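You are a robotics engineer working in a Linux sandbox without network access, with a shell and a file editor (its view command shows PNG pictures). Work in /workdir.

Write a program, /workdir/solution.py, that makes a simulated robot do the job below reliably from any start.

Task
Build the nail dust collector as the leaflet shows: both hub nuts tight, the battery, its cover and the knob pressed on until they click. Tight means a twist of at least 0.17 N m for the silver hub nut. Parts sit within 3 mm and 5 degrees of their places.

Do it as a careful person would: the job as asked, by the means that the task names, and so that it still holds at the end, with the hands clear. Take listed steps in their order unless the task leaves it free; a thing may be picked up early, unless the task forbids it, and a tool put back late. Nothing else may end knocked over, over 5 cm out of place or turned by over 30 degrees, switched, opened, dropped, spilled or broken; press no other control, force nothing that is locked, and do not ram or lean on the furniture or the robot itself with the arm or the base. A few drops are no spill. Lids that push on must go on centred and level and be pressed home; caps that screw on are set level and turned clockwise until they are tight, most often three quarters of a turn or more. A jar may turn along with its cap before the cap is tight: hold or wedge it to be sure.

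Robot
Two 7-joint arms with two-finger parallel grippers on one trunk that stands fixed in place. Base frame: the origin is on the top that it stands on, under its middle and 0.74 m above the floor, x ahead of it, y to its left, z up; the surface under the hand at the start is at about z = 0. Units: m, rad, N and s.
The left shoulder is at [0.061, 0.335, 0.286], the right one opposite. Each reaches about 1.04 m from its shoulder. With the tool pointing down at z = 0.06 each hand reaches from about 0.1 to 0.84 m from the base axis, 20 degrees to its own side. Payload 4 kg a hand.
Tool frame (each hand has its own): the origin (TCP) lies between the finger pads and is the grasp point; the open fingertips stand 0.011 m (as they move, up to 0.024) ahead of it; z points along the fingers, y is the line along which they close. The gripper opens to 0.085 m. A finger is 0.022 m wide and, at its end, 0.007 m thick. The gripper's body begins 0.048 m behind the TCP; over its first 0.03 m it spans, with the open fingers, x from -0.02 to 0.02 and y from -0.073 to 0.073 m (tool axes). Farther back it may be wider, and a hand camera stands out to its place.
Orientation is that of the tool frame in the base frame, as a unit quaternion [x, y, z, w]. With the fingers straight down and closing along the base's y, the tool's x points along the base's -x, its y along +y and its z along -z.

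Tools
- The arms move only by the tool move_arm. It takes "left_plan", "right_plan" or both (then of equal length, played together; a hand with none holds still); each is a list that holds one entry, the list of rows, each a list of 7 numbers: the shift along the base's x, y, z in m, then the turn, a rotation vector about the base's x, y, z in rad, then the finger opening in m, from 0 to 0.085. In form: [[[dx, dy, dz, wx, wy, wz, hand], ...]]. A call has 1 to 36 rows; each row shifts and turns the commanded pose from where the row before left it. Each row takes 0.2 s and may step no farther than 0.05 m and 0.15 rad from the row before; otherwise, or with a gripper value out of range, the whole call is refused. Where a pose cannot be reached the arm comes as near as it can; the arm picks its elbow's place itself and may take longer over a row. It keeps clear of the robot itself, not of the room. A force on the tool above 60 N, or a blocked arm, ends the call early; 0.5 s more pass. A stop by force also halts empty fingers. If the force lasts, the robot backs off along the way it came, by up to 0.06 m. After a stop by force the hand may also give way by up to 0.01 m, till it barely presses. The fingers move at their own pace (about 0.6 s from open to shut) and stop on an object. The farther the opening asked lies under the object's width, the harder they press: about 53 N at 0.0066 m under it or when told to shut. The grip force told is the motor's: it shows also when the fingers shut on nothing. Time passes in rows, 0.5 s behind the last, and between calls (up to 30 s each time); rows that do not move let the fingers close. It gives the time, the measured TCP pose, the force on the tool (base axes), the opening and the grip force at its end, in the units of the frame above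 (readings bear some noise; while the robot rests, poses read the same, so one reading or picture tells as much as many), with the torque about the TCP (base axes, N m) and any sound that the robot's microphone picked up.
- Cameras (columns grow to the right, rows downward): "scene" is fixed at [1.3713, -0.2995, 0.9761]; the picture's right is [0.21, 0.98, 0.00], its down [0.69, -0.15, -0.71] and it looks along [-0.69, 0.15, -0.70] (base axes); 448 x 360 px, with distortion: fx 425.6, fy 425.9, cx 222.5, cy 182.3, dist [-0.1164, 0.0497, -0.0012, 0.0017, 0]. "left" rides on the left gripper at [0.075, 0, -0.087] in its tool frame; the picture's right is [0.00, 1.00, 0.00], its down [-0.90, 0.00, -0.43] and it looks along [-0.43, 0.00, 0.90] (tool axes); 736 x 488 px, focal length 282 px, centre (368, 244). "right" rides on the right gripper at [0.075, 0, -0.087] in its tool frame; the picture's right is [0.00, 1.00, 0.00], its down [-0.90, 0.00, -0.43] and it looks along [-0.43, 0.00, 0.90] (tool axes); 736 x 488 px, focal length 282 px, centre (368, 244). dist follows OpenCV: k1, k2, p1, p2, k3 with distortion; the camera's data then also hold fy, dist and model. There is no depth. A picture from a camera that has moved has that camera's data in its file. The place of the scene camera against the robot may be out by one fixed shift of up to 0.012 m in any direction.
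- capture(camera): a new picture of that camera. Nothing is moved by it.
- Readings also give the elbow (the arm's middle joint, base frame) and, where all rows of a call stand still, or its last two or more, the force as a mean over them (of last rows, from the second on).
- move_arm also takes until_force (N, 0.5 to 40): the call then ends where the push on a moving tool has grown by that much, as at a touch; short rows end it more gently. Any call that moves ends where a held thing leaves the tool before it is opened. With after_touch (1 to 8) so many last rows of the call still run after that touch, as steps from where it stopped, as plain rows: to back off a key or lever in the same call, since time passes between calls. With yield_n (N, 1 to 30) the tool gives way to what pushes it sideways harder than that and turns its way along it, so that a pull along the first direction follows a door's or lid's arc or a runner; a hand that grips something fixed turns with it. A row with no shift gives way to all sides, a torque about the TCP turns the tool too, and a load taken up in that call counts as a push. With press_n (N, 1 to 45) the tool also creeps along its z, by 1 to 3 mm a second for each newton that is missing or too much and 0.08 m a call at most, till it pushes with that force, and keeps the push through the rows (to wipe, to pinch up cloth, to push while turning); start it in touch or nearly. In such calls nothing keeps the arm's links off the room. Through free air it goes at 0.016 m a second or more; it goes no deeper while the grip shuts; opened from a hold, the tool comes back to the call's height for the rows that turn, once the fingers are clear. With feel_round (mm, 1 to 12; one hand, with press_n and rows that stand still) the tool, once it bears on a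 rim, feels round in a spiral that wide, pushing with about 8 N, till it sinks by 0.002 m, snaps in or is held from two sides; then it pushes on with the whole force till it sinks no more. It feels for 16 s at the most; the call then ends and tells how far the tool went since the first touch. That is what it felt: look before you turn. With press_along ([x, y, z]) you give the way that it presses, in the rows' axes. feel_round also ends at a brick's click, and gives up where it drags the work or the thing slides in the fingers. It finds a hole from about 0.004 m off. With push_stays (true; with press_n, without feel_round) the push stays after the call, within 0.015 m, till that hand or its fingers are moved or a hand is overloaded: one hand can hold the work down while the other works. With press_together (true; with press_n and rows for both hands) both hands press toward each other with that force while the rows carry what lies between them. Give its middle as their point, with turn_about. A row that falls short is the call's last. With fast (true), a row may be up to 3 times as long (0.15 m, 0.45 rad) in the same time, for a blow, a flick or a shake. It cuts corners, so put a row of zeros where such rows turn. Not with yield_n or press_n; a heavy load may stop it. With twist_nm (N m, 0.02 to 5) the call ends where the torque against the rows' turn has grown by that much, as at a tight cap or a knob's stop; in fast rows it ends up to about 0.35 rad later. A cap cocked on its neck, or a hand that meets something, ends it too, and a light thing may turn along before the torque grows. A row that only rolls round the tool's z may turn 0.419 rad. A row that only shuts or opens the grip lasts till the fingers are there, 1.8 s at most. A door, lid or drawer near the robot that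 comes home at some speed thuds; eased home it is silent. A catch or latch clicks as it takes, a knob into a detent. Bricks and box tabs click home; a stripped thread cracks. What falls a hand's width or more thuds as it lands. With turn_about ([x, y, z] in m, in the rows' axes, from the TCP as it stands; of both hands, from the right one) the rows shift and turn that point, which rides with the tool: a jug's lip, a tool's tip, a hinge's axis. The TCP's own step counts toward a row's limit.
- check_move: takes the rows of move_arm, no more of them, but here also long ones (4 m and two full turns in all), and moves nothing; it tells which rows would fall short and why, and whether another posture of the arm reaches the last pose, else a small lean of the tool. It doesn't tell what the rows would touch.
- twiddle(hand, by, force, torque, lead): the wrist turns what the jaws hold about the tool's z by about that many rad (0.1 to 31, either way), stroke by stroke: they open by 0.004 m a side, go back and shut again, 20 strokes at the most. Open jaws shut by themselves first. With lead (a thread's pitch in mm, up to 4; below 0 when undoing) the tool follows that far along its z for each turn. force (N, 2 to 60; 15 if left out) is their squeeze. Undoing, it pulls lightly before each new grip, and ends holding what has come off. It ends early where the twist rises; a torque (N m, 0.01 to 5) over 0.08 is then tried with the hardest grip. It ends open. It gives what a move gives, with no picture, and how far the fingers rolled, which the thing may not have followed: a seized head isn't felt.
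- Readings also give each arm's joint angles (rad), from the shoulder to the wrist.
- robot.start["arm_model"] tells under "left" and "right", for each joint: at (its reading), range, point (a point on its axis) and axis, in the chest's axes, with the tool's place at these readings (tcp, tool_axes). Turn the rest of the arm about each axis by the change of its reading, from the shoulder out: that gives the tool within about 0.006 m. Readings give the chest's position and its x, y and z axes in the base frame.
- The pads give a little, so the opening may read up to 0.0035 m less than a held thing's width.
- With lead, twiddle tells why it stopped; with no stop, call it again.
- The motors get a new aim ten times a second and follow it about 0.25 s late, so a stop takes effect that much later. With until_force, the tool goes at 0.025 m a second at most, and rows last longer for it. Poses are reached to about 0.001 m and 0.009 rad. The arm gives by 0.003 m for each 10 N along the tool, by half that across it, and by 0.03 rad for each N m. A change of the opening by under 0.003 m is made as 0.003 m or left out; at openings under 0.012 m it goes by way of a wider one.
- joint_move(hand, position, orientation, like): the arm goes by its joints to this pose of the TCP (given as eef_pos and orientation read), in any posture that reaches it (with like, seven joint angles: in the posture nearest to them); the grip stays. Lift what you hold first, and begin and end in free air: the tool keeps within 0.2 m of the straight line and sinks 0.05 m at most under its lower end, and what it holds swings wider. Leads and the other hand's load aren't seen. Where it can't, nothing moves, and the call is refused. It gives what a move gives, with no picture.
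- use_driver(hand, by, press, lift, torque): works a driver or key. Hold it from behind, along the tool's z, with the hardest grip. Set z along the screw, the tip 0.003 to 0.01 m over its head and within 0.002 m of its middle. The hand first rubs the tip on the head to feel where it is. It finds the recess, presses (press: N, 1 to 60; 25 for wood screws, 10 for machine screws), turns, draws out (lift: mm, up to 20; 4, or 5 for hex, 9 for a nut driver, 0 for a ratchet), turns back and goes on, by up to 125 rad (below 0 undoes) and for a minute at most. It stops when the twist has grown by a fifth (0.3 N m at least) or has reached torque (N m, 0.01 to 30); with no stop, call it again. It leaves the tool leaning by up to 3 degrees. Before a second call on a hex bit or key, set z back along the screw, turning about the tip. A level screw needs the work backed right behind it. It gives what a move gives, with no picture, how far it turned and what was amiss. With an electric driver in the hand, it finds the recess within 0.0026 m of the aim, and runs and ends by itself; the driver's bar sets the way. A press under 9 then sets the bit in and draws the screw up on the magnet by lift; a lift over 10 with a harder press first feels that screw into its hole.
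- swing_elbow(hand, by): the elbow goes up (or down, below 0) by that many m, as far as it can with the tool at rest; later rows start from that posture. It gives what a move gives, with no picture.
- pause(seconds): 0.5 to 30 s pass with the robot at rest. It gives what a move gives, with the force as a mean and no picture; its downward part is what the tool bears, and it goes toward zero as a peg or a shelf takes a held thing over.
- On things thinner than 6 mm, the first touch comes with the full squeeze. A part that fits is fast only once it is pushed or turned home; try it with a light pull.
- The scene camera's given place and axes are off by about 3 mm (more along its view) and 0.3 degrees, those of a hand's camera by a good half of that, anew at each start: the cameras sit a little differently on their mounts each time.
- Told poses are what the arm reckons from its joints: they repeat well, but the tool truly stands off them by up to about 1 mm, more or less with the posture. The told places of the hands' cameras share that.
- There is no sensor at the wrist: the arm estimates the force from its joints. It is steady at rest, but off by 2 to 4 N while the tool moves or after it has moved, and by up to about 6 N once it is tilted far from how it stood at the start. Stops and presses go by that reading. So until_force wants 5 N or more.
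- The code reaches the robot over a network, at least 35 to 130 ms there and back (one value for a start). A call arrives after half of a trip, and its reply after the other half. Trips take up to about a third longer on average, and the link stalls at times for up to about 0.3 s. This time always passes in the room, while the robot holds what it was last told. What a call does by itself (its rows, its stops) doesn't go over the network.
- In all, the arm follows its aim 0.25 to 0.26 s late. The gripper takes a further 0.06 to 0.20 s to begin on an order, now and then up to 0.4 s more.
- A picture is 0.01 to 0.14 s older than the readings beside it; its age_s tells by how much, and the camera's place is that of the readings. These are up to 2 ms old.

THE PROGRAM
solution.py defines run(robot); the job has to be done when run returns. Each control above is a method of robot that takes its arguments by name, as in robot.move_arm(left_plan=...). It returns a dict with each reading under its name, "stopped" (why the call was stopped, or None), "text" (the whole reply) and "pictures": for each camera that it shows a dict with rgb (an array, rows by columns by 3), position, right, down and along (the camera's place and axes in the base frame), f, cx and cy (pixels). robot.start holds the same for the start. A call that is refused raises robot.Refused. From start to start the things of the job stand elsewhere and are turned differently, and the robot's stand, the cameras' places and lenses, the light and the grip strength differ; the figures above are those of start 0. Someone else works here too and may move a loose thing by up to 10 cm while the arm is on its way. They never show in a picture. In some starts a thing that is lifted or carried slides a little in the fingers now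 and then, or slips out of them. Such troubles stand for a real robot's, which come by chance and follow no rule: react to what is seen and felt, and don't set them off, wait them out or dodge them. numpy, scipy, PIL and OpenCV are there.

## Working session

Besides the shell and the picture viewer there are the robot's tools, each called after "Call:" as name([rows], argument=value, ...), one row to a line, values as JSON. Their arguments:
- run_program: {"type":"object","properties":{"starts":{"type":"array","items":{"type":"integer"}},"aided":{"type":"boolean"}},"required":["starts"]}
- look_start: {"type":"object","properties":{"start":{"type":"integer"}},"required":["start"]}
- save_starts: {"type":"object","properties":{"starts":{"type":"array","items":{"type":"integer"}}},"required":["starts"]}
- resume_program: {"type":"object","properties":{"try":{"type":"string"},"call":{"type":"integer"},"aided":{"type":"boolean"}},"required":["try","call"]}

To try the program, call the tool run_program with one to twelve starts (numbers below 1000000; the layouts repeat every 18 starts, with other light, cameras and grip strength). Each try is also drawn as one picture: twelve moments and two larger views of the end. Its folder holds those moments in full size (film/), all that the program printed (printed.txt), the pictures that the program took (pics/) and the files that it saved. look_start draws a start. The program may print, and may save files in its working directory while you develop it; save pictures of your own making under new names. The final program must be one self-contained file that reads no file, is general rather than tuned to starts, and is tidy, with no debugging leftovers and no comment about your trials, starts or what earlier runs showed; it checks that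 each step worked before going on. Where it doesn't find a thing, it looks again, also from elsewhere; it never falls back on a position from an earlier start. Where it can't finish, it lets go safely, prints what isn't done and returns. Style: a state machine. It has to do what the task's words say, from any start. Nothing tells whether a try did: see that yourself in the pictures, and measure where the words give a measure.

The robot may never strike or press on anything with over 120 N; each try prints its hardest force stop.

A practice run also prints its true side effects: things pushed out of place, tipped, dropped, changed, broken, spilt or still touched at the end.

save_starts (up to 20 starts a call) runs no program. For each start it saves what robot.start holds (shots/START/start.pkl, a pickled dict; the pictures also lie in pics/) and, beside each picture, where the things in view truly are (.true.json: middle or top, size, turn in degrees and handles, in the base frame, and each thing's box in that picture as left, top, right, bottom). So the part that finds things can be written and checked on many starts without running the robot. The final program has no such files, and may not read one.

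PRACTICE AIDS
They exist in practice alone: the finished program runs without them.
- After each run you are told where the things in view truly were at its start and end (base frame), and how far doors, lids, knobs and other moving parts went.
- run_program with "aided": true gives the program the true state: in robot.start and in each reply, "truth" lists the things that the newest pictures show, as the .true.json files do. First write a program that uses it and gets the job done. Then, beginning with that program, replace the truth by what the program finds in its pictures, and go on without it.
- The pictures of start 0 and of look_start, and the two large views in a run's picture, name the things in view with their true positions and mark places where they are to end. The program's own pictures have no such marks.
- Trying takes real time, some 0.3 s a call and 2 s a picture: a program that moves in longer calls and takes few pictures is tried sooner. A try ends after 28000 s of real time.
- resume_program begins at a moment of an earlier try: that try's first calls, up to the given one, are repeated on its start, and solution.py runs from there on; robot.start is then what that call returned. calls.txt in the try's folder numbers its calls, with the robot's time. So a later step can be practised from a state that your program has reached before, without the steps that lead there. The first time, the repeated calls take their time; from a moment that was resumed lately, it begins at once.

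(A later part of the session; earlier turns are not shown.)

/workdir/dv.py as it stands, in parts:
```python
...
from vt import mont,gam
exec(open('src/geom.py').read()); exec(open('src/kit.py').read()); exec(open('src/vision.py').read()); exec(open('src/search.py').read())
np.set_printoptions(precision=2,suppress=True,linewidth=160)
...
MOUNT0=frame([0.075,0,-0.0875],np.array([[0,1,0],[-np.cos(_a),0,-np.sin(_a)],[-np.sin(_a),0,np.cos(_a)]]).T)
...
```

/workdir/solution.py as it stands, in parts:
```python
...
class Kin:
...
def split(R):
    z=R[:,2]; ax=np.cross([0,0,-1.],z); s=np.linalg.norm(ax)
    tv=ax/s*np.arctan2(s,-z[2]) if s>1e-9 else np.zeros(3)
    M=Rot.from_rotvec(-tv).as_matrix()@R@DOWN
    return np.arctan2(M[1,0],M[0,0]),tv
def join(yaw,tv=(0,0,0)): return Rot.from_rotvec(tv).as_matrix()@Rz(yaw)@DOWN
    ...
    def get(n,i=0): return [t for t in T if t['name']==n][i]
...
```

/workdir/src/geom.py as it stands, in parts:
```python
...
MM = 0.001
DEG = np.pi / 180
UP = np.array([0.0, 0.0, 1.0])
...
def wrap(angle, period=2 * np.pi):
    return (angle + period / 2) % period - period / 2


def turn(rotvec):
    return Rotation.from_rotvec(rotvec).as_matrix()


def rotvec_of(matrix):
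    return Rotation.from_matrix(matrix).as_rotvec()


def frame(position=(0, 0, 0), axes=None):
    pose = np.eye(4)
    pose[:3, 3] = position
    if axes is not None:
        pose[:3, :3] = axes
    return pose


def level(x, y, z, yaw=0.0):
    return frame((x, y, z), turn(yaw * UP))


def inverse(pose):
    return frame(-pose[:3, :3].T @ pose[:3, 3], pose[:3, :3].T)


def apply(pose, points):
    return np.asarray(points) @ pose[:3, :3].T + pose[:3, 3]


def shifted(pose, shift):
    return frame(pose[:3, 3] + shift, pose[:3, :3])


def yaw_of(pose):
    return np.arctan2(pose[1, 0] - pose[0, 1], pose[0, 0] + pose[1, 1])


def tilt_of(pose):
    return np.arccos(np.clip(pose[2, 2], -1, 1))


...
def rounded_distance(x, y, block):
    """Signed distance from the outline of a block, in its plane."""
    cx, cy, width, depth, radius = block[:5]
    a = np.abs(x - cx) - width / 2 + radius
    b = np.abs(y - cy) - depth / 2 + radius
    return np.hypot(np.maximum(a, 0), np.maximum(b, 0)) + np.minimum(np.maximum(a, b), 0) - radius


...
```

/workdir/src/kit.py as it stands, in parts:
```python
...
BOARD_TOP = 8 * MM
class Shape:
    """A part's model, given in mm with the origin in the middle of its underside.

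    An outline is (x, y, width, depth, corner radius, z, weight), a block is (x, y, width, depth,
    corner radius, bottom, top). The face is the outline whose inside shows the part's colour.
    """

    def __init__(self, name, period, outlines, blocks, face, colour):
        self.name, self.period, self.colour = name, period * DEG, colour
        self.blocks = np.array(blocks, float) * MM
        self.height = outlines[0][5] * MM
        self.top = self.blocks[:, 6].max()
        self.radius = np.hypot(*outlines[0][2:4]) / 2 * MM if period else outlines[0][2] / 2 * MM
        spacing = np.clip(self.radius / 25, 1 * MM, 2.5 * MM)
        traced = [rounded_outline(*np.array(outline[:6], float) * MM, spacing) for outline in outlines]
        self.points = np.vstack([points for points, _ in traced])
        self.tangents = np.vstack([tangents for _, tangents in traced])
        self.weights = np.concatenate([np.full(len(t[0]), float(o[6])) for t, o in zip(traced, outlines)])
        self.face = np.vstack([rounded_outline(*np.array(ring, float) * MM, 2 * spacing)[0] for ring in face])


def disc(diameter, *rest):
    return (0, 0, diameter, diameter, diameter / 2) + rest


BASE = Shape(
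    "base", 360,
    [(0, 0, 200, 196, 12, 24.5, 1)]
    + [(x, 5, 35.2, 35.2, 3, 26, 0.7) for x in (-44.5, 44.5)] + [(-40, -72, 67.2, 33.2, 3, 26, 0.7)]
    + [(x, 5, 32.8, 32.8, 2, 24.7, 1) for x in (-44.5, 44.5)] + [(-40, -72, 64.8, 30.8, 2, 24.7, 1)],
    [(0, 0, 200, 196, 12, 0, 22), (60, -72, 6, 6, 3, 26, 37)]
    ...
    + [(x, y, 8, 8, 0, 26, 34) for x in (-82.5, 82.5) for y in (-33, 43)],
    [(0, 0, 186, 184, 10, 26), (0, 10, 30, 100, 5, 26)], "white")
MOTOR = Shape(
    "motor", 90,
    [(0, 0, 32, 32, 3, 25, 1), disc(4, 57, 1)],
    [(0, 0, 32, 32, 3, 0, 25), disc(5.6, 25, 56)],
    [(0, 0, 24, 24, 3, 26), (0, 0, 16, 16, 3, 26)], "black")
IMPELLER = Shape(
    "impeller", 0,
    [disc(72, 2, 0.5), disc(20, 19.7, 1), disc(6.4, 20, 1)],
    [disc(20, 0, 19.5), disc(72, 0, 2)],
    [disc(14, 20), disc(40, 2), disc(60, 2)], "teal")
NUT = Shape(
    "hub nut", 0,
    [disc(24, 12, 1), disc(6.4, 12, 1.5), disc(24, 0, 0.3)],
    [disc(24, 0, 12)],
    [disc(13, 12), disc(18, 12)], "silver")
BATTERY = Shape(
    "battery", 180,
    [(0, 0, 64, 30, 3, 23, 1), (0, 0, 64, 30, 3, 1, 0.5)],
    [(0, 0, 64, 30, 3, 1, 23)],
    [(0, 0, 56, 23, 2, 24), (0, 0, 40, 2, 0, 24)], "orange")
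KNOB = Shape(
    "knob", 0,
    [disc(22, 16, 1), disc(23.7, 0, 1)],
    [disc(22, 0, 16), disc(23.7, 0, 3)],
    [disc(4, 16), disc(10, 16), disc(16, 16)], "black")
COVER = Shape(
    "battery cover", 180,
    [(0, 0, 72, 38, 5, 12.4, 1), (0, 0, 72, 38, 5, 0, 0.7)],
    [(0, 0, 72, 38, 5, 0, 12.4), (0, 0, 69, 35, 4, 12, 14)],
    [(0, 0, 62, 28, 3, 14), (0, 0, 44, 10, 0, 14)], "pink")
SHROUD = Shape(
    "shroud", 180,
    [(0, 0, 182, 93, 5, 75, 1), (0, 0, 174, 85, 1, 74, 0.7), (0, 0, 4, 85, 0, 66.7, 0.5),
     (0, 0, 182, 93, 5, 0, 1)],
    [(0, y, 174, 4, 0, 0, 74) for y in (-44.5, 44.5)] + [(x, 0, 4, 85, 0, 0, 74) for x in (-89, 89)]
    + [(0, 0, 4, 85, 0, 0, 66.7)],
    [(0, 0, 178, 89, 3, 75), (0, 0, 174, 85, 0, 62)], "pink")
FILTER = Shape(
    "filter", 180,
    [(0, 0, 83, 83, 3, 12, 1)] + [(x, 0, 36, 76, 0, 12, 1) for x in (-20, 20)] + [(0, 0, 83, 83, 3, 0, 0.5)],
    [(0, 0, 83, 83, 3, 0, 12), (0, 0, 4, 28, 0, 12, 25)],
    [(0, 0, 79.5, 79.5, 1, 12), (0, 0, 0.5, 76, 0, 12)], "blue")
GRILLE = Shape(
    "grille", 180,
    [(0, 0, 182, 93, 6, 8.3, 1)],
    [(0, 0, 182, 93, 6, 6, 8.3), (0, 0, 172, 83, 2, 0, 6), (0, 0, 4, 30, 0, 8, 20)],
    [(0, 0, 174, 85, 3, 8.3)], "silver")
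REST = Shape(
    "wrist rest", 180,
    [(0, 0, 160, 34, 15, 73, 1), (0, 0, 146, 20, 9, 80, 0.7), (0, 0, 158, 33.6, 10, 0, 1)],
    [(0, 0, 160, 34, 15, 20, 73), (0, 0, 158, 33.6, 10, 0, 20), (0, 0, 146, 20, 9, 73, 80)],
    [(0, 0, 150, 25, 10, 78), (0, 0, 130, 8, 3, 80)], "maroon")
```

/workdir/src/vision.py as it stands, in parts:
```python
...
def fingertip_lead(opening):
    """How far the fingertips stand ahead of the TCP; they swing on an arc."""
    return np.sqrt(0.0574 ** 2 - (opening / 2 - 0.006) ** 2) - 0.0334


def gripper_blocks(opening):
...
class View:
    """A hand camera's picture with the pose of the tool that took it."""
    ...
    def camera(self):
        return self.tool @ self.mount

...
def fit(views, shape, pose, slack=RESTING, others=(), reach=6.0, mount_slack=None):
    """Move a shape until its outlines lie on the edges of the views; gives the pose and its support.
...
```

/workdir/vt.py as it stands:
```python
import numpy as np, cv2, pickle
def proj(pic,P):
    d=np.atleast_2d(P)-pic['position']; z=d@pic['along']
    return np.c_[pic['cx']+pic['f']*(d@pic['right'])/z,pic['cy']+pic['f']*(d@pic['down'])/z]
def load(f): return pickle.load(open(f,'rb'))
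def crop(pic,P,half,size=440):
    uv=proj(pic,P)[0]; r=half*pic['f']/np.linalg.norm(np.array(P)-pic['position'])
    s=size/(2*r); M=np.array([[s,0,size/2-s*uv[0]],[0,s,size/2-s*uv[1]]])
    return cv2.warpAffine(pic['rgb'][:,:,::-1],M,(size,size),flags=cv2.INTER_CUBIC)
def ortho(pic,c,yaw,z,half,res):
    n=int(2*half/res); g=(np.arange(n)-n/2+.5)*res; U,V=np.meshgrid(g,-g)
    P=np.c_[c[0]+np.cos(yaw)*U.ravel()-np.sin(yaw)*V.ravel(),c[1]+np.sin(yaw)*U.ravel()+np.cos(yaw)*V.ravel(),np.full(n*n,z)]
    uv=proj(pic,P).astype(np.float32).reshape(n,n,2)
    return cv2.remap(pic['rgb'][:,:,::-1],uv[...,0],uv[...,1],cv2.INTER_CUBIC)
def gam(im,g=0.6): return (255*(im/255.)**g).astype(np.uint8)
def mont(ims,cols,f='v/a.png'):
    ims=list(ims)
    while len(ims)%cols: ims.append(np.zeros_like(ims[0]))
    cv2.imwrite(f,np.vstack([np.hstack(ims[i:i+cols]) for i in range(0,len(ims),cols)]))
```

View /workdir/v/leaf_all.png

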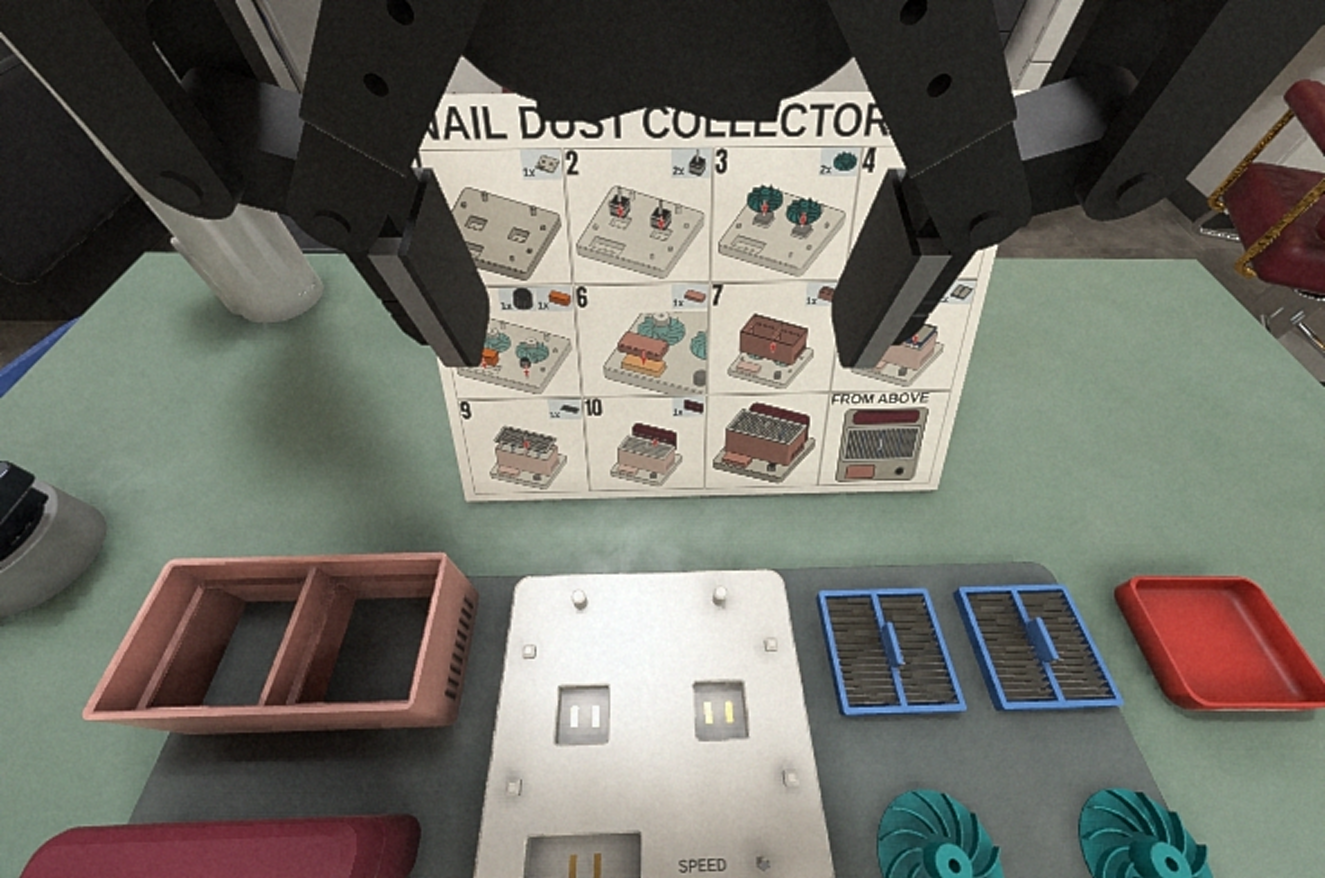

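```bash
cd /workdir; cat > src/arm.py <<'EOF'

# ---------------------------------------------------------------- the arm

OPEN = 85 * MM
WRIST = 0.31
FLIP = np.diag([1.0, -1.0, -1.0])
MOUNT = frame((0.075, 0, -0.0875), turn((0, -25.48 * DEG, 0)) @ turn(90 * DEG * UP))


def tool_pose(position, heading, lean=0.0):
    """The tool pointing down with its camera towards the heading, leaning about its closing axis."""
    return frame(position, turn(heading * UP) @ FLIP @ turn((0, lean, 0)))


def heading_and_lean(tool):
    axis = np.cross(-UP, tool[:3, 2])
    size = np.linalg.norm(axis)
    tilt = axis / max(size, 1e-9) * np.arctan2(size, -tool[2, 2])
    upright = turn(-tilt) @ tool[:3, :3]
    return np.arctan2(upright[1, 0], upright[0, 0]), upright.T @ tilt


def camera_pose(picture):
    axes = np.array([picture["right"], picture["down"], picture["along"]], float).T
    return frame(picture["position"], Rotation.from_matrix(axes).as_matrix())


class Arm:
    """One arm with its gripper and camera."""

    def __init__(self, robot, side):
        self.robot, self.side = robot, side
        self.sense = 1 if side == "right" else -1
        self.shoulder = np.multiply(robot.start["arm_model"][side]["point"][0], (1, 1, 0)) + robot.start["chest position"]
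        self.opening, self.mount = OPEN, MOUNT
        self.read(robot.start)
        self.told_mount = inverse(self.tool) @ camera_pose(robot.start["pictures"][side])

    def read(self, reply):
        axes = Rotation.from_quat(reply[self.side + "_orientation"]).as_matrix()
        self.tool = frame(reply[self.side + "_eef_pos"], axes)
        self.force = np.array(reply[self.side + "_force"])
        self.width = reply[self.side + "_gripper_width"]
        self.joints = reply[self.side + "_joint angles"]
        return reply

    def view_of(self, reply):
        picture = reply["pictures"][self.side]
        return View(picture, camera_pose(picture) @ inverse(self.told_mount), self.mount, self.width)

    def look(self):
        self.read(self.robot.pause(seconds=0.5))
        return self.view_of(self.robot.capture(camera=self.side))

    def wrist(self, tool):
        return tool[:3, 3] - WRIST * tool[:3, 2] - self.shoulder

    def stretch(self, tool):
        return np.linalg.norm(self.wrist(tool))

    def bearing(self, tool):
        return np.arctan2(*self.wrist(tool)[1::-1])

    def roll(self, tool):
        """The last joint's turn: zero where the camera is on the side away from the shoulder."""
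        return wrap(heading_and_lean(tool)[0] - self.bearing(tool))

    def play(self, steps, **options):
        """Run steps of shift and turn; gives the last reply."""
        rows = [[*map(float, step), float(self.opening)] for step in steps]
        for first in range(0, len(rows), 36):
            reply = self.read(self.robot.move_arm(**{self.side + "_plan": [rows[first:first + 36]]}, **options))
            if reply["stopped"]:
                break
        return reply

    def steps_to(self, goal, pace):
        (heading, lean), (last_heading, last_lean) = heading_and_lean(self.tool), heading_and_lean(goal)
        sweep = wrap(last_heading - heading)
        roll = self.sense * self.joints[6] + sweep - wrap(self.bearing(goal) - self.bearing(self.tool))
        sweep -= 2 * np.pi * np.round(roll / (2 * np.pi))
        shift = goal[:3, 3] - self.tool[:3, 3]
        count = int(1 + max(np.linalg.norm(shift) / pace, np.hypot(sweep, np.linalg.norm(last_lean - lean)) / 0.14))
        axes = [turn((heading + share * sweep) * UP) @ FLIP @ turn(lean + share * (last_lean - lean))
                for share in np.linspace(0, 1, count + 1)]
        return [np.r_[shift / count, rotvec_of(after @ before.T)] for before, after in zip(axes, axes[1:])]

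    def move(self, goal, pace=0.04, **options):
        return self.play(self.steps_to(goal, pace), **options)

    def slide(self, shift, pace=0.02, **options):
        count = int(1 + np.linalg.norm(shift) / pace)
        return self.play([np.r_[np.divide(shift, count), 0, 0, 0]] * count, **options)

    def settle(self, goal):
        """Close in on a pose in small steps, against the friction of the joints."""
        for gain in (1.0, 0.7, 0.7, 0.5, 0.5):
            shift, twist = goal[:3, 3] - self.tool[:3, 3], rotvec_of(goal[:3, :3] @ self.tool[:3, :3].T)
            if np.linalg.norm(shift * (1, 1, 0.4)) < 0.3 * MM and np.linalg.norm(twist) < 0.006:
                break
            reply = self.play([gain * step for step in self.steps_to(goal, 0.01)] + [np.zeros(6)] * 3)
            if reply["stopped"]:
                return reply

    def grip(self, opening):
        self.opening = float(np.clip(opening, 0, OPEN))
        return self.play([np.zeros(6)] * 2)

    def take_posture(self, goal):
        """Go to a pose with the elbow up and the joints near the middle of their ranges."""
        like = [self.sense * self.bearing(goal), 0.5, 0.0, 1.3, 0.0, 1.3, self.sense * self.roll(goal)]
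        return self.read(self.robot.joint_move(
            hand=self.side, position=goal[:3, 3].tolist(),
            orientation=Rotation.from_matrix(goal[:3, :3]).as_quat().tolist(), like=[float(q) for q in like]))
EOF
cat > src/plan.py <<'EOF'

# ---------------------------------------------------------------- choosing grasps

STRETCH = (0.29, 0.70)
LEANS = np.array([0, 4, -4, 8, -8, 12, -12, 16, -16, 20, -20, 25, -25]) * DEG
CAMERA_BLOCK = (0.06, 0, 0.08, 0.06, 0, -0.13, -0.068)


def gripper_points(opening):
    points = []
    for cx, cy, width, depth, _, back, front in gripper_blocks(opening) + [CAMERA_BLOCK]:
        spans = ((cx - width / 2, cx + width / 2), (cy - depth / 2, cy + depth / 2))
        xs, ys = np.meshgrid(*(np.linspace(a, b, 2 + int((b - a) / 0.008)) for a, b in spans))
        points += [np.c_[xs.ravel(), ys.ravel(), np.full(xs.size, z)] for z in (front, (front + back) / 2)]
    return np.vstack(points)


def clearance(points, obstacles):
    """The least distance from points, and all above them, to things that stand on the board."""
    least = 1.0
    for shape, pose in obstacles:
        local = apply(inverse(pose), points)
        local = local[np.hypot(local[:, 0], local[:, 1]) < shape.radius + 0.02]
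        for block in shape.solids if len(local) else ():
            aside, above = rounded_distance(local[:, 0], local[:, 1], block), local[:, 2] - block[6]
            least = min(least, np.maximum(aside, above).min())
    return least


def turns_of(shape):
    """The turns that leave a shape as it is."""
    return np.arange(0, 2 * np.pi - 1e-6, shape.period or 15 * DEG)


def strain(arm, tool, opening, obstacles):
    """The cost of working at a tool pose; infinite where the arm or the fingers have no room."""
    roll = abs(arm.roll(tool))
    if roll > 2.2 or not STRETCH[0] < arm.stretch(tool) < STRETCH[1]:
        return np.inf
    room = clearance(apply(tool, gripper_points(opening)), obstacles)
    return 0.1 * roll ** 2 + (max(0, 8 * MM - room) / (4 * MM)) ** 2 if room > 1 * MM else np.inf


class Grasp:
    """The tool's pose on a part, with the width between the pads there."""

    def __init__(self, grip, spin, lean):
        x, y, tip, heading, width, cost = grip
        axes = tool_pose((0, 0, 0), heading * DEG, lean)[:3, :3]
        self.width = width * MM
        tips = np.array([x, y, tip + 11 * abs(np.sin(lean))]) * MM
        self.tool = level(0, 0, 0, spin) @ frame(tips - fingertip_lead(self.width) * axes[:, 2], axes)
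        self.cost = cost + abs(lean) / (8 * DEG)
        self.ajar = min(self.width + 12 * MM, OPEN)


def best_seat(arm, shape, seat, in_part, opening, obstacles):
    """The cheapest of the seat's equivalent turns, as (cost, pose)."""
    poses = [seat @ level(0, 0, 0, spin) for spin in turns_of(shape)]
    return min(((strain(arm, pose @ in_part, opening, obstacles), pose) for pose in poses), key=lambda entry: entry[0])


def plan_grasp(arm, shape, pose, seat, obstacles):
    """The grasp that suits both the part's place and its seat, or None."""
    grasps = [Grasp((x, y, tip, heading + half, width, cost), spin, lean)
              for x, y, tip, heading, width, cost in shape.grips
              for half in ((0, 180) if x or y else (0,)) for spin in turns_of(shape) for lean in LEANS]
    best, best_cost = None, np.inf
    for grasp in sorted(grasps, key=lambda grasp: grasp.cost):
        if grasp.cost >= best_cost:
            break
        cost = grasp.cost + strain(arm, pose @ grasp.tool, grasp.ajar, obstacles)
        if cost < best_cost:
            cost += best_seat(arm, shape, seat, grasp.tool, grasp.ajar, obstacles)[0]
        if cost < best_cost:
            best, best_cost = grasp, cost
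    return best
EOF
python - <<'EOF'
import re
s=open('src/kit.py').read()
s=s.replace('''    corner radius, bottom, top). The face is the outline whose inside shows the part's colour.
    """

    def __init__(self, name, period, outlines, blocks, face, colour):
        self.name, self.period, self.colour = name, period * DEG, colour
        self.blocks = np.array(blocks, float) * MM
''','''    corner radius, bottom, top). Blocks screen the view; with the bulk they are what a finger can hit.
    The face shows the part's colour. A grip is (x, y, fingertip height, heading, width, cost).
    """

    def __init__(self, name, period, outlines, blocks, face, colour, grips=(), bulk=()):
        self.name, self.period, self.colour, self.grips = name, period * DEG, colour, grips
        self.blocks = np.array(blocks, float) * MM
        self.solids = np.array([*blocks, *bulk], float) * MM
''')
s=s.replace('''(0, 10, 30, 100, 5, 26)], "white")''','''(0, 10, 30, 100, 5, 26)], "white",
    bulk=[(0, 0, 200, 196, 12, 0, 26)])''')
s=s.replace('''(0, 0, 16, 16, 3, 26)], "black")''','''(0, 0, 16, 16, 3, 26)], "black",
    [(0, 0, 17.5, 0, 32, 0)])''')
s=s.replace('''disc(60, 2)], "teal")''','''disc(60, 2)], "teal",
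    [(0, 0, 11, 0, 20, 0)], [disc(72, 0, 9)])''')
s=s.replace('''disc(18, 12)], "silver")''','''disc(18, 12)], "silver",
    [(0, 0, 2.5, 0, 24, 0)])''')
s=s.replace('''(0, 0, 40, 2, 0, 24)], "orange")''','''(0, 0, 40, 2, 0, 24)], "orange",
    [(0, 0, 15, 0, 30, 0), (0, 0, 15, 90, 64, 2)])''')
s=s.replace('''disc(16, 16)], "black")''','''disc(16, 16)], "black",
    [(0, 0, 4, 0, 23, 0)])''')
s=s.replace('''(0, 0, 44, 10, 0, 14)], "pink")''','''(0, 0, 44, 10, 0, 14)], "pink",
    [(0, 0, 3.5, 0, 38, 0), (0, 0, 3.5, 90, 72, 2)])''')
s=s.replace('''(0, 0, 174, 85, 0, 62)], "pink")''','''(0, 0, 174, 85, 0, 62)], "pink",
    [(0, 0, 52, 90, 4, 0), (89, 0, 55, 90, 4, 1.5)] + [(x, 44.5, 55, 0, 4, 1) for x in (-20, 20)])''')
s=s.replace('''(0, 0, 0.5, 76, 0, 12)], "blue")''','''(0, 0, 0.5, 76, 0, 12)], "blue",
    [(0, 0, 14, 90, 4, 0), (0, 0, 14, 0, 28, 2)])''')
s=s.replace('''[(0, 0, 174, 85, 3, 8.3)], "silver")''','''[(0, 0, 174, 85, 3, 8.3)], "silver",
    [(0, 0, 10, 90, 4, 0), (0, 0, 10, 0, 30, 2)])''')
s=s.replace('''(0, 0, 130, 8, 3, 80)], "maroon")''','''(0, 0, 130, 8, 3, 80)], "maroon",
    [(0, 0, 62, 0, 34, 0)])''')
open('src/kit.py','w').write(s)
EOF
python - <<'EOF'
exec(open('/workdir/dv.py').read()); exec(open('src/arm.py').read())
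print(np.abs(MOUNT-MOUNT0).max())
EOF
```

```text
2.220446049250313e-16
```

```bash
cd /workdir; cat > x5.py <<'EOF'

import pickle
np.set_printoptions(precision=2,suppress=True,linewidth=170)
NAMES={'dust collector base':BASE,'fan motor':MOTOR,'fan impeller':IMPELLER,'silver hub nut':NUT,'orange battery pack':BATTERY,'speed knob':KNOB,'battery cover':COVER,'fan shroud':SHROUD,'pleated dust filter':FILTER,'steel grille':GRILLE,'wrist rest':REST}
class Spy:
    def __init__(s,r,n=0): s.r=r; s.start=r.start; s.n=n; s.Refused=r.Refused; s.log=open('log.txt','w')
    def __getattr__(s,k):
        f=getattr(s.r,k)
        def g(**kw):
            s.n+=1; r=f(**kw); s.last=r
            s.log.write(f"--- {s.n} {k} { {a:(b if 'plan' not in a else (len(b[0]),np.round(np.sum(b[0],0)[:6],4).tolist(),b[0][-1][6])) for a,b in kw.items()} }\n"+'\n'.join(l for l in r['text'].split('\n') if not l.startswith(IDLE) and not l.startswith('chest'))+'\n'); s.log.flush()
            return r
        return g
IDLE='left'
def P(pose): return np.r_[pose[:3,3]/MM,np.degrees(yaw_of(pose)),np.degrees(tilt_of(pose))]
def keep(name,view,**kw):
    view.image=view.image.astype(np.uint8); pickle.dump(dict(view=view.__dict__,**kw),open(name+'.pkl','wb')); view.image=view.image.astype(np.float32)
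def cam_at(arm,xy,z,heading,back):
    t=tool_pose((0,0,0),heading)
    return shifted(t,np.r_[xy,z]+back*t[:3,0]-(t@MOUNT)[:3,3])
def at_z(t,z): return frame((t[0,3],t[1,3],z),t[:3,:3])
def travel(arm,goal,z,pace=0.04):
    if arm.tool[2,3]<z-0.002: arm.move(at_z(arm.tool,z),0.02)
    arm.move(at_z(goal,max(z,goal[2,3])),pace)
    if goal[2,3]<z: arm.move(goal,0.02)
STEPS=[(MOTOR,(-44.5,5),26),(MOTOR,(44.5,5),26),(IMPELLER,(-44.5,5),None),(IMPELLER,(44.5,5),None),(NUT,(-44.5,5),None),(NUT,(44.5,5),None),(BATTERY,(-40,-72),26),(KNOB,(60,-72),37),(COVER,(-40,-72),None),(SHROUD,(0,5),34),(FILTER,(-44.5,5),101),(FILTER,(44.5,5),101),(GRILLE,(0,5),101),(REST,(0,76),42)]
RESUME=None
UNTIL=6
def run(robot):
    if RESUME:
        st=pickle.load(open(RESUME,'rb')); robot=Spy(robot,st['n']); arm=Arm.__new__(Arm); arm.__dict__.update(st['arm']); arm.robot=robot; arm.read(robot.start)
        base=st['base']; by={s.name:s for s in NAMES.values()}; world=[[by[n],p,d] for n,p,d in st['world']]; k0=st['k']; seated=st['seated']
    else:
        robot=Spy(robot); k0=0; seated={}
        world=[[NAMES[t['name']],level(*t['centre'][:2],BOARD_TOP,t['yaw']*DEG),False] for t in robot.start['truth'] if t['name'] in NAMES]
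        base=[w for w in world if w[0] is BASE][0][1]; world=[w for w in world if w[0] is not BASE]
        arm=Arm(robot,'right'); other=Arm(robot,'left')
        other.move(tool_pose((0.3,0.45,0.36),0.9+np.pi))
        az=arm.bearing(tool_pose(base[:3,3],0))
        arm.take_posture(cam_at(arm,base[:2,3],0.36,az,0.05))
        views=[]
        for dz,z,back in ((1.7,.26,.04),(0.6,.19,.07),(-.6,.26,.04),(-1.7,.19,.07)):
            arm.move(cam_at(arm,base[:2,3],z,az+dz,back)); views.append(arm.look())
        others=[(w[0],w[1]) for w in world]
        base,s=fit(views,BASE,base,others=others,reach=10,mount_slack=np.array([3*MM]*3+[.5*DEG]*3))
        arm.mount=views[0].mount; print('cal',P(base),s,(inverse(MOUNT)@arm.mount)[:3,3]/MM)
        for i,v in enumerate(views): keep(f'cal_{i}',v,base=base)
    for k,(shape,xy,entry) in list(enumerate(STEPS))[k0:UNTIL]:
        pickle.dump(dict(n=robot.n,arm={a:b for a,b in arm.__dict__.items() if a!='robot'},base=base,world=[(w[0].name,w[1],w[2]) for w in world],k=k,seated=seated),open(f'state_{k}.pkl','wb'))
        if entry is None: entry=seated.get(BATTERY.name,10)+24 if shape is COVER else seated['motor']+57
        w=[w for w in world if w[0] is shape and not w[2]][0]
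        others=[(BASE,base)]+[(o[0],o[1]) for o in world if o is not w]
        low={MOTOR:10,IMPELLER:36,NUT:entry-6,BATTERY:10,KNOB:28,COVER:26,SHROUD:26,FILTER:72,GRILLE:95,REST:37}[shape]
        seat=base@level(xy[0]*MM,xy[1]*MM,low*MM)
        g=plan_grasp(arm,shape,w[1],seat,others); print('==',k,shape.name,'call',robot.n,'cost',round(g.cost,2),g.width)
        safe=0.155
        arm.opening=OPEN
        travel(arm,shifted(w[1]@g.tool,0.06*UP),safe)
        v=arm.look(); pose,s=fit([v],shape,w[1],others=others,reach=6)
        if shape.period==0: pose=level(*pose[:3,3],yaw_of(w[1]))
        print('seen',P(pose),P(pose)-P(w[1]),round(s,2)); keep(f'pick_{k}',v,pose=pose)
        arm.opening=g.ajar
        arm.move(shifted(pose@g.tool,(shape.top-g.tool[2,3]+0.03)*UP) if shape is not MOTOR else shifted(pose@g.tool,0.02*UP),0.02); arm.grip(g.ajar)
        r=arm.move(pose@g.tool,0.005,until_force=10); arm.settle(pose@g.tool)
        arm.grip(max(0,g.width-7*MM)); print('grip',r['stopped'],arm.width,robot.last['right_gripper_force'],arm.force,P(inverse(pose@g.tool)@arm.tool))
        held=inverse(arm.tool)@pose; held[1,3]=inverse(g.tool)[1,3]
        arm.slide(0.02*UP,0.01); v=arm.look(); keep(f'held_{k}',v,held=held); print('lifted',arm.force,arm.width)
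        seat=best_seat(arm,shape,seat,inverse(held),g.ajar,others)[1]
        rel=inverse(base)@seat; rel[2,3]=entry*MM
        travel(arm,shifted(base@rel,0.012*UP)@inverse(held),0.135+(inverse(held))[2,3],0.03)
        v=arm.look(); b2,s=fit([v],BASE,base,others=others[1:]+[(shape,v.tool@held)],reach=4); print('base',P(b2)-P(base),round(s,2))
        h2,s=fit([v],shape,v.tool@held,reach=4); print('held',P(h2)-P(v.tool@held),round(s,2)); keep(f'over_{k}',v,held=held,base=b2)
        base=b2
        goal=shifted(base@rel,0.002*UP)@inverse(held); arm.settle(goal); print('settled',(arm.tool[:3,3]-goal[:3,3])/MM)
        z=lambda: (inverse(base)@arm.tool@held)[2,3]/MM
        depth=z()-low+(8 if shape is not REST else 0)
        r=arm.slide(-depth*MM*UP,0.0015,until_force=10)
        print('down',r['stopped'],'z',round(z(),1),arm.force,(arm.tool[:2,3]-goal[:2,3])/MM)
        keep(f'down_{k}',arm.look(),held=held,base=base); print('   z',round(z(),1),arm.force)
        seated[shape.name]=z(); w[1]=arm.tool@held; w[2]=True
        if shape is NUT:
            for i in range(3):
                r=robot.twiddle(hand='right',by=12.0,force=15,torque=0.22,lead=1.0); arm.read(r); print('TW',r['stopped'],r['text'][:300].replace('\n',' | '),'z',round(z(),1))
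                keep(f'tw_{k}_{i}',arm.look(),held=held,base=base)
                if r['stopped']: break
        arm.grip(g.ajar); print('open',arm.force)
        arm.slide(0.06*UP); arm.grip(OPEN); keep(f'after_{k}',arm.look(),base=base,pose=w[1])
    k=UNTIL
    pickle.dump(dict(n=robot.n,arm={a:b for a,b in arm.__dict__.items() if a!='robot'},base=base,world=[(w[0].name,w[1],w[2]) for w in world],k=k,seated=seated),open(f'state_{k}.pkl','wb')); print('end call',robot.n)
EOF
cat src/geom.py src/kit.py src/vision.py src/search.py src/arm.py src/plan.py x5.py > solution.py; python -c "import solution"
```

```text
(no output)
```

Call:
run_program(starts=[0], aided=true)

```text
start 0: the program ran to its end; ended at 595 s after 220 calls; force stops 0; side effects: none; picture: runs/008_start0/film.png
truly, at the start (base frame, m): dust collector base middle [0.495, -0.11, 0.029], turned 137.0 degrees; fan motor middle [0.483, 0.145, 0.037], turned 143.0 degrees; fan impeller middle [0.425, 0.062, 0.018], turned 137.0 degrees; pleated dust filter middle [0.342, -0.025, 0.021], turned 137.0 degrees; fan motor middle [0.424, 0.2, 0.037], turned 128.0 degrees; fan impeller middle [0.348, 0.134, 0.018], turned 157.0 degrees; pleated dust filter middle [0.264, 0.049, 0.021], turned 137.0 degrees; fan shroud middle [0.624, -0.301, 0.046], turned 137.0 degrees; steel grille middle [0.771, -0.142, 0.018], turned 137.0 degrees; wrist rest middle [0.699, -0.218, 0.048], turned 137.0 degrees; silver hub nut middle [0.64, -0.059, 0.014], turned 137.0 degrees; silver hub nut middle [0.57, -0.002, 0.014], turned 119.0 degrees; orange battery pack middle [0.667, -0.009, 0.02], turned 137.0 degrees; battery cover middle [0.584, 0.07, 0.015], turned 137.0 degrees; speed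 knob middle [0.52, 0.06, 0.016], turned -57.0 degrees; dust collector board middle [0.538, -0.065, 0.004], turned 137.0 degrees
truly, at the end (base frame, m): dust collector base middle [0.495, -0.11, 0.029], turned 137.0 degrees; fan motor middle [0.524, -0.144, 0.049], turned 136.0 degrees; fan impeller middle [0.524, -0.145, 0.056], turned 105.0 degrees; pleated dust filter middle [0.342, -0.025, 0.021], turned 137.0 degrees; fan motor middle [0.46, -0.083, 0.049], turned 135.0 degrees; fan impeller middle [0.46, -0.083, 0.056], turned 134.0 degrees; pleated dust filter middle [0.264, 0.049, 0.021], turned 137.0 degrees; fan shroud middle [0.624, -0.3, 0.046], turned 137.0 degrees; steel grille middle [0.771, -0.142, 0.018], turned 137.0 degrees; wrist rest middle [0.699, -0.218, 0.048], turned 137.0 degrees; silver hub nut middle [0.524, -0.144, 0.072], turned -136.0 degrees; silver hub nut middle [0.46, -0.083, 0.072], turned -137.0 degrees; orange battery pack middle [0.667, -0.009, 0.02], turned 137.0 degrees; battery cover middle [0.584, 0.07, 0.015], turned 137.0 degrees; speed knob middle [0.52, 0.06, 0.016], turned -57.0 degrees; dust collector board middle [0.538, -0.065, 0.004], turned 137.0 degrees
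0.001, 0.002] | left_force: [2.4, 0.5, 1.1] | left_mean force: [2.34, 0.48, 1.0] | left_ft_torque: [0.21, 0.44, 0.12] | left_gripper_width: 0.0851 | left_gripper_force: 0.1 | left_joint angles: [-0.567, -0.103, -0.089, 1.785, z 62.0
TW None time_s: 331.2 | left_eef_pos: [0.3012, 0.4497, 0.3594] | left_orientation: [-0.434, 0.901, 0.001, 0.002] | left_force: [2.0, 0.5, 1.2] | left_mean force: [1.92, 0.46, 1.2] | left_ft_torque: [0.21, 0.39, 0.12] | left_gripper_width: 0.0851 | left_gripper_force: 0.1 | left_joint angles: [-0.565, -0.103, -0.089, 1.785, z 61.3
TW None time_s: 388.8 | left_eef_pos: [0.3012, 0.4497, 0.3594] | left_orientation: [-0.434, 0.901, 0.001, 0.002] | left_force: [2.0, 0.7, 1.5] | left_mean force: [2.09, 0.73, 1.48] | left_ft_torque: [0.18, 0.38, 0.12] | left_gripper_width: 0.0851 | left_gripper_force: 0.1 | left_joint angles: [-0.565, -0.103, -0.089, 1.785 z 61.3
open [0.7 2.7 2.2]
== 5 hub nut call 183 cost 0.0 0.024
seen [571.93  -1.72   8.   119.     0.  ] [1.93 0.28 0.   0.   0.  ] 0.33
grip None 0.0248 52.1 [-1.   2.2  1.7] [ 0.07  0.02 -0.21  0.29  0.16]
lifted [0.2 3.  0.5] 0.0248
base [-0.27 -0.12 -0.   -0.1  -0.  ] 0.88
held [-2.57 -1.74 -0.03  2.41 -0.  ] 0.9
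settled [-0.11 -0.17  0.  ]
down stopped in row 9 (right hand): the force on the tool changed by as much as was asked; the commanded pose now lies on the row's line, as far along as the tool got z 63.8 [-1.1  1.5  4.1] [-0.31 -0.37]
   z 63.8 [-1.1  1.4  3.8]
TW None time_s: 471.0 | left_eef_pos: [0.3012, 0.4497, 0.3594] | left_orientation: [-0.434, 0.901, 0.001, 0.002] | left_force: [2.4, 0.8, 1.5] | left_mean force: [2.32, 0.88, 1.48] | left_ft_torque: [0.15, 0.4, 0.1] | left_gripper_width: 0.0851 | left_gripper_force: 0.0 | left_joint angles: [-0.564, -0.103, -0.087, 1.785,  z 62.5
TW None time_s: 530.1 | left_eef_pos: [0.3012, 0.4497, 0.3594] | left_orientation: [-0.434, 0.901, 0.001, 0.002] | left_force: [2.3, 0.5, 1.7] | left_mean force: [2.2, 0.5, 1.6] | left_ft_torque: [0.23, 0.4, 0.13] | left_gripper_width: 0.0851 | left_gripper_force: 0.1 | left_joint angles: [-0.564, -0.103, -0.087, 1.785, -0 z 61.8
TW None time_s: 588.8 | left_eef_pos: [0.3012, 0.4497, 0.3594] | left_orientation: [-0.434, 0.901, 0.001, 0.002] | left_force: [2.2, 0.5, 1.7] | left_mean force: [2.22, 0.49, 1.78] | left_ft_torque: [0.25, 0.4, 0.13] | left_gripper_width: 0.0851 | left_gripper_force: 0.0 | left_joint angles: [-0.562, -0.103, -0.086, 1.785, z 63.2
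open [-1.2  0.2  1.1]
end call 220
```

```bash
cd /workdir; cut -c1-220 runs/008_start0/printed.txt; grep -n -A22 "twiddle" runs/008_start0/log.txt | cut -c1-300 | head -90
```

```text
cal [ 497.06 -109.74    8.    136.44    0.  ] 0.8327726947028089 [ 1.08 -0.66  1.36]
== 0 motor call 14 cost 0.0 0.032
seen [484.09 146.05   8.   142.73   0.  ] [ 1.09  1.05  0.   -0.27  0.  ] 0.73
grip None 0.032 51.4 [-1.1  1.6  1.9] [-0.28 -0.28  0.22 -0.15  0.11]
lifted [ 0.6  1.1 -2. ] 0.032
base [ 0.06  0.11 -0.    0.02  0.  ] 0.83
held [-0.03  0.73  0.   -0.45 -0.  ] 0.8
settled [0.31 0.76 0.5 ]
down stopped in row 15 (right hand): the force on the tool changed by as much as was asked; the commanded pose now lies on the row's line, as far along as the tool got z 12.0 [-1.3  1.1  4.4] [-0.29  0.36]
   z 12.0 [-1.2  1.2  4.4]
open [-1.1  1.1  4. ]
== 1 motor call 49 cost 0.0 0.032
seen [426.08 200.91   8.   127.09   0.  ] [ 2.08  0.91  0.   -0.91  0.  ] 0.75
grip None 0.032 51.7 [0.1 1.4 2.2] [ 0.41 -0.18  0.02 -0.26  0.11]
lifted [0.8 0.6 0.2] 0.032
base [ 0.01 -0.07 -0.   -0.04 -0.  ] 0.89
held [-0.02  0.72  0.    0.18 -0.  ] 0.87
settled [-0.28 -0.31 -0.19]
down stopped in row 17 (right hand): the force on the tool changed by as much as was asked; the commanded pose now lies on the row's line, as far along as the tool got z 11.8 [-0.7  1.8  2.6] [-0.38  0.09]
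   z 11.8 [-0.2  1.6  2.6]
open [0.4 1.6 2. ]
== 2 impeller call 84 cost 0.0 0.02
seen [426.17  63.     8.   137.     0.  ] [ 1.17  1.   -0.    0.    0.  ] 0.85
grip None 0.02 46.7 [-0.2  0.3  1.1] [ 0.23 -0.04 -0.44  0.08  0.26]
lifted [ 1.   0.4 -0.6] 0.02
base [ 0.07  0.04 -0.    0.03  0.  ] 0.9
held [ -2.92  -1.07  -0.02 -15.4    0.  ] 0.47
settled [-0.26 -0.01 -0.11]
down stopped in row 27 (right hand): the force on the tool changed by as much as was asked; the commanded pose now lies on the row's line, as far along as the tool got z 37.9 [-1.1  1.3  2.8] [-0.26  0.39]
   z 37.9 [-1.1  1.2  2.6]
open [-1.1  1.2  2.4]
== 3 impeller call 115 cost 0.0 0.02
seen [349.89 135.4    8.   157.     0.  ] [ 1.89  1.4  -0.    0.    0.  ] 0.86
grip None 0.0193 40.8 [-0.2  2.   1.6] [0.21 0.11 0.46 0.05 0.16]
lifted [ 0.2  2.  -0.8] 0.0193
base [-0.21 -0.04 -0.   -0.09 -0.  ] 0.9
held [-2.28 -1.55 -0.01  3.16 -0.  ] 0.59
settled [-0.13  0.11  0.6 ]
down stopped in row 27 (right hand): the force on the tool changed by as much as was asked; the commanded pose now lies on the row's line, as far along as the tool got z 37.8 [-1.2  0.4  3.7] [-0.03  0.11]
   z 37.8 [-1.2  0.6  3.4]
open [-1.6  1.5  3.1]
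== 4 hub nut call 145 cost 0.0 0.024
seen [641.76 -58.19   8.   137.     0.  ] [1.76 0.81 0.   0.   0.  ] 0.13
grip None 0.0239 51.5 [-0.7  1.3  3.5] [-0.17 -0.21 -0.11  0.2   0.11]
lifted [0.4 0.5 0.8] 0.0239
base [ 0.16  0.12 -0.    0.13  0.  ] 0.91
held [-2.86 -0.97 -0.01 20.85 -0.  ] 0.81
settled [ 0.   -0.17  0.59]
down stopped in row 10 (right hand): the force on the tool changed by as much as was asked; the commanded pose now lies on the row's line, as far along as the tool got z 63.9 [-1.1  0.9  3.2] [ 0.   -0.37]
   z 63.9 [-1.1  0.8  3. ]
TW None time_s: 273.6 | left_eef_pos: [0.3012, 0.4497, 0.3594] | left_orientation: [-0.434, 0.901, 0.001, 0.002] | left_force: [2.4, 0.5, 1.1] | left_mean force: [2.34, 0.48, 1.0] | left_ft_torque: [0.21, 0.44, 0.12] | l
TW None time_s: 331.2 | left_eef_pos: [0.3012, 0.4497, 0.3594] | left_orientation: [-0.434, 0.901, 0.001, 0.002] | left_force: [2.0, 0.5, 1.2] | left_mean force: [1.92, 0.46, 1.2] | left_ft_torque: [0.21, 0.39, 0.12] | l
TW None time_s: 388.8 | left_eef_pos: [0.3012, 0.4497, 0.3594] | left_orientation: [-0.434, 0.901, 0.001, 0.002] | left_force: [2.0, 0.7, 1.5] | left_mean force: [2.09, 0.73, 1.48] | left_ft_torque: [0.18, 0.38, 0.12] | 
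open [0.7 2.7 2.2]
== 5 hub nut call 183 cost 0.0 0.024
seen [571.93  -1.72   8.   119.     0.  ] [1.93 0.28 0.   0.   0.  ] 0.33
grip None 0.0248 52.1 [-1.   2.2  1.7] [ 0.07  0.02 -0.21  0.29  0.16]
lifted [0.2 3.  0.5] 0.0248
base [-0.27 -0.12 -0.   -0.1  -0.  ] 0.88
held [-2.57 -1.74 -0.03  2.41 -0.  ] 0.9
settled [-0.11 -0.17  0.  ]
down stopped in row 9 (right hand): the force on the tool changed by as much as was asked; the commanded pose now lies on the row's line, as far along as the tool got z 63.8 [-1.1  1.5  4.1] [-0.31 -0.37]
   z 63.8 [-1.1  1.4  3.8]
TW None time_s: 471.0 | left_eef_pos: [0.3012, 0.4497, 0.3594] | left_orientation: [-0.434, 0.901, 0.001, 0.002] | left_force: [2.4, 0.8, 1.5] | left_mean force: [2.32, 0.88, 1.48] | left_ft_torque: [0.15, 0.4, 0.1] | le
TW None time_s: 530.1 | left_eef_pos: [0.3012, 0.4497, 0.3594] | left_orientation: [-0.434, 0.901, 0.001, 0.002] | left_force: [2.3, 0.5, 1.7] | left_mean force: [2.2, 0.5, 1.6] | left_ft_torque: [0.23, 0.4, 0.13] | left
TW None time_s: 588.8 | left_eef_pos: [0.3012, 0.4497, 0.3594] | left_orientation: [-0.434, 0.901, 0.001, 0.002] | left_force: [2.2, 0.5, 1.7] | left_mean force: [2.22, 0.49, 1.78] | left_ft_torque: [0.25, 0.4, 0.13] | l
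open [-1.2  0.2  1.1]
end call 220
1664:--- 170 twiddle {'hand': 'right', 'by': 12.0, 'force': 15, 'torque': 0.22, 'lead': 1.0}
1665-time_s: 273.6
1666-right_eef_pos: [0.5237, -0.1447, 0.0963]
1667-right_orientation: [-0.411, 0.911, -0.005, 0.0]
1668-right_force: [0.3, 1.4, 1.7]
1669-right_mean force: [0.22, 1.82, 1.68]
1670-right_ft_torque: [-0.08, 0.06, 0.01]
1671-right_gripper_width: 0.0356
1672-right_gripper_force: 0.1
1673-right_joint angles: [0.773, 0.742, 0.639, 1.635, -0.511, 0.937, -2.244]
1674-right_elbow: [0.2701, -0.1342, 0.5928]
1675-fingers rolled: 12.008
1676-strokes: 5
1677---- 171 pause {'seconds': 0.5}
1678-time_s: 274.7
1679-right_eef_pos: [0.5237, -0.1447, 0.0963]
1680-right_orientation: [-0.411, 0.911, -0.005, 0.0]
1681-right_force: [0.2, 1.4, 1.8]
1682-right_mean force: [0.18, 1.4, 1.73]
1683-right_ft_torque: [-0.1, 0.04, 0.02]
1684-right_gripper_width: 0.0356
1685-right_gripper_force: 0.0
1686-right_joint angles: [0.773, 0.742, 0.639, 1.635, -0.511, 0.937, -2.244]
--
1690:--- 173 twiddle {'hand': 'right', 'by': 12.0, 'force': 15, 'torque': 0.22, 'lead': 1.0}
1691-time_s: 331.2
1692-right_eef_pos: [0.524, -0.1444, 0.0956]
1693-right_orientation: [-0.649, 0.76, -0.007, -0.003]
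1694-right_force: [-1.7, 1.9, 2.0]
1695-right_mean force: [-1.52, 1.98, 1.9]
1696-right_ft_torque: [-0.18, -0.29, -0.09]
1697-right_gripper_width: 0.0356
1698-right_gripper_force: 0.0
1699-right_joint angles: [0.691, 0.714, 0.49, 1.628, -0.384, 0.897, -1.789]
1700-right_elbow: [0.278, -0.158, 0.6018]
1701-fingers rolled: 12.008
1702-strokes: 5
1703---- 174 pause {'seconds': 0.5}
1704-time_s: 332.2
1705-right_eef_pos: [0.524, -0.1444, 0.0956]
1706-right_orientation: [-0.649, 0.76, -0.007, -0.003]
1707-right_force: [-1.7, 1.9, 1.9]
1708-right_mean force: [-1.61, 1.93, 1.92]
1709-right_ft_torque: [-0.21, -0.3, -0.08]
1710-right_gripper_width: 0.0356
1711-right_gripper_force: 0.1
1712-right_joint angles: [0.691, 0.714, 0.49, 1.628, -0.384, 0.897, -1.789]
--
1716:--- 176 twiddle {'hand': 'right', 'by': 12.0, 'force': 15, 'torque': 0.22, 'lead': 1.0}
1717-time_s: 388.8
1718-right_eef_pos: [0.5236, -0.1439, 0.0956]
1719-right_orientation: [0.838, -0.546, 0.001, 0.01]
1720-right_force: [0.8, 2.6, 2.3]
1721-right_mean force: [0.72, 2.74, 2.25]
1722-right_ft_torque: [-0.37, 0.11, -0.07]
1723-right_gripper_width: 0.036
1724-right_gripper_force: 0.0
1725-right_joint angles: [0.595, 0.7, 0.335, 1.609, -0.257, 0.892, -1.325]
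1726-right_elbow: [0.2889, -0.1819, 0.6061]
1727-fingers rolled: 12.008
1728-strokes: 5
1729---- 177 pause {'seconds': 0.5}
1730-time_s: 389.9
1731-right_eef_pos: [0.5236, -0.1439, 0.0955]
1732-right_orientation: [0.838, -0.546, 0.001, 0.01]
1733-right_force: [0.7, 2.8, 2.3]
1734-right_mean force: [0.71, 2.73, 2.29]
1735-right_ft_torque: [-0.39, 0.08, -0.07]
1736-right_gripper_width: 0.036
1737-right_gripper_force: 0.0
1738-right_joint angles: [0.595, 0.7, 0.335, 1.609, -0.257, 0.892, -1.325]
--
2014:--- 207 twiddle {'hand': 'right', 'by': 12.0, 'force': 15, 'torque': 0.22, 'lead': 1.0}
2015-time_s: 471.0
2016-right_eef_pos: [0.4599, -0.0831, 0.0969]
2017-right_orientation: [-0.52, 0.854, -0.002, 0.004]
2018-right_force: [0.0, 0.2, 2.6]
2019-right_mean force: [0.06, 0.39, 2.47]
2020-right_ft_torque: [-0.12, -0.09, 0.05]
2021-right_gripper_width: 0.0376
2022-right_gripper_force: 0.1
2023-right_joint angles: [0.942, 0.675, 0.602, 1.749, -0.483, 0.859, -2.171]
2024-right_elbow: [0.222, -0.1181, 0.612]
2025-fingers rolled: 12.008
2026-strokes: 5
2027---- 208 pause {'seconds': 0.5}
2028-time_s: 472.1
2029-right_eef_pos: [0.4598, -0.0831, 0.0969]
2030-right_orientation: [-0.52, 0.854, -0.002, 0.004]
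2031-right_force: [0.2, 0.2, 2.6]
```

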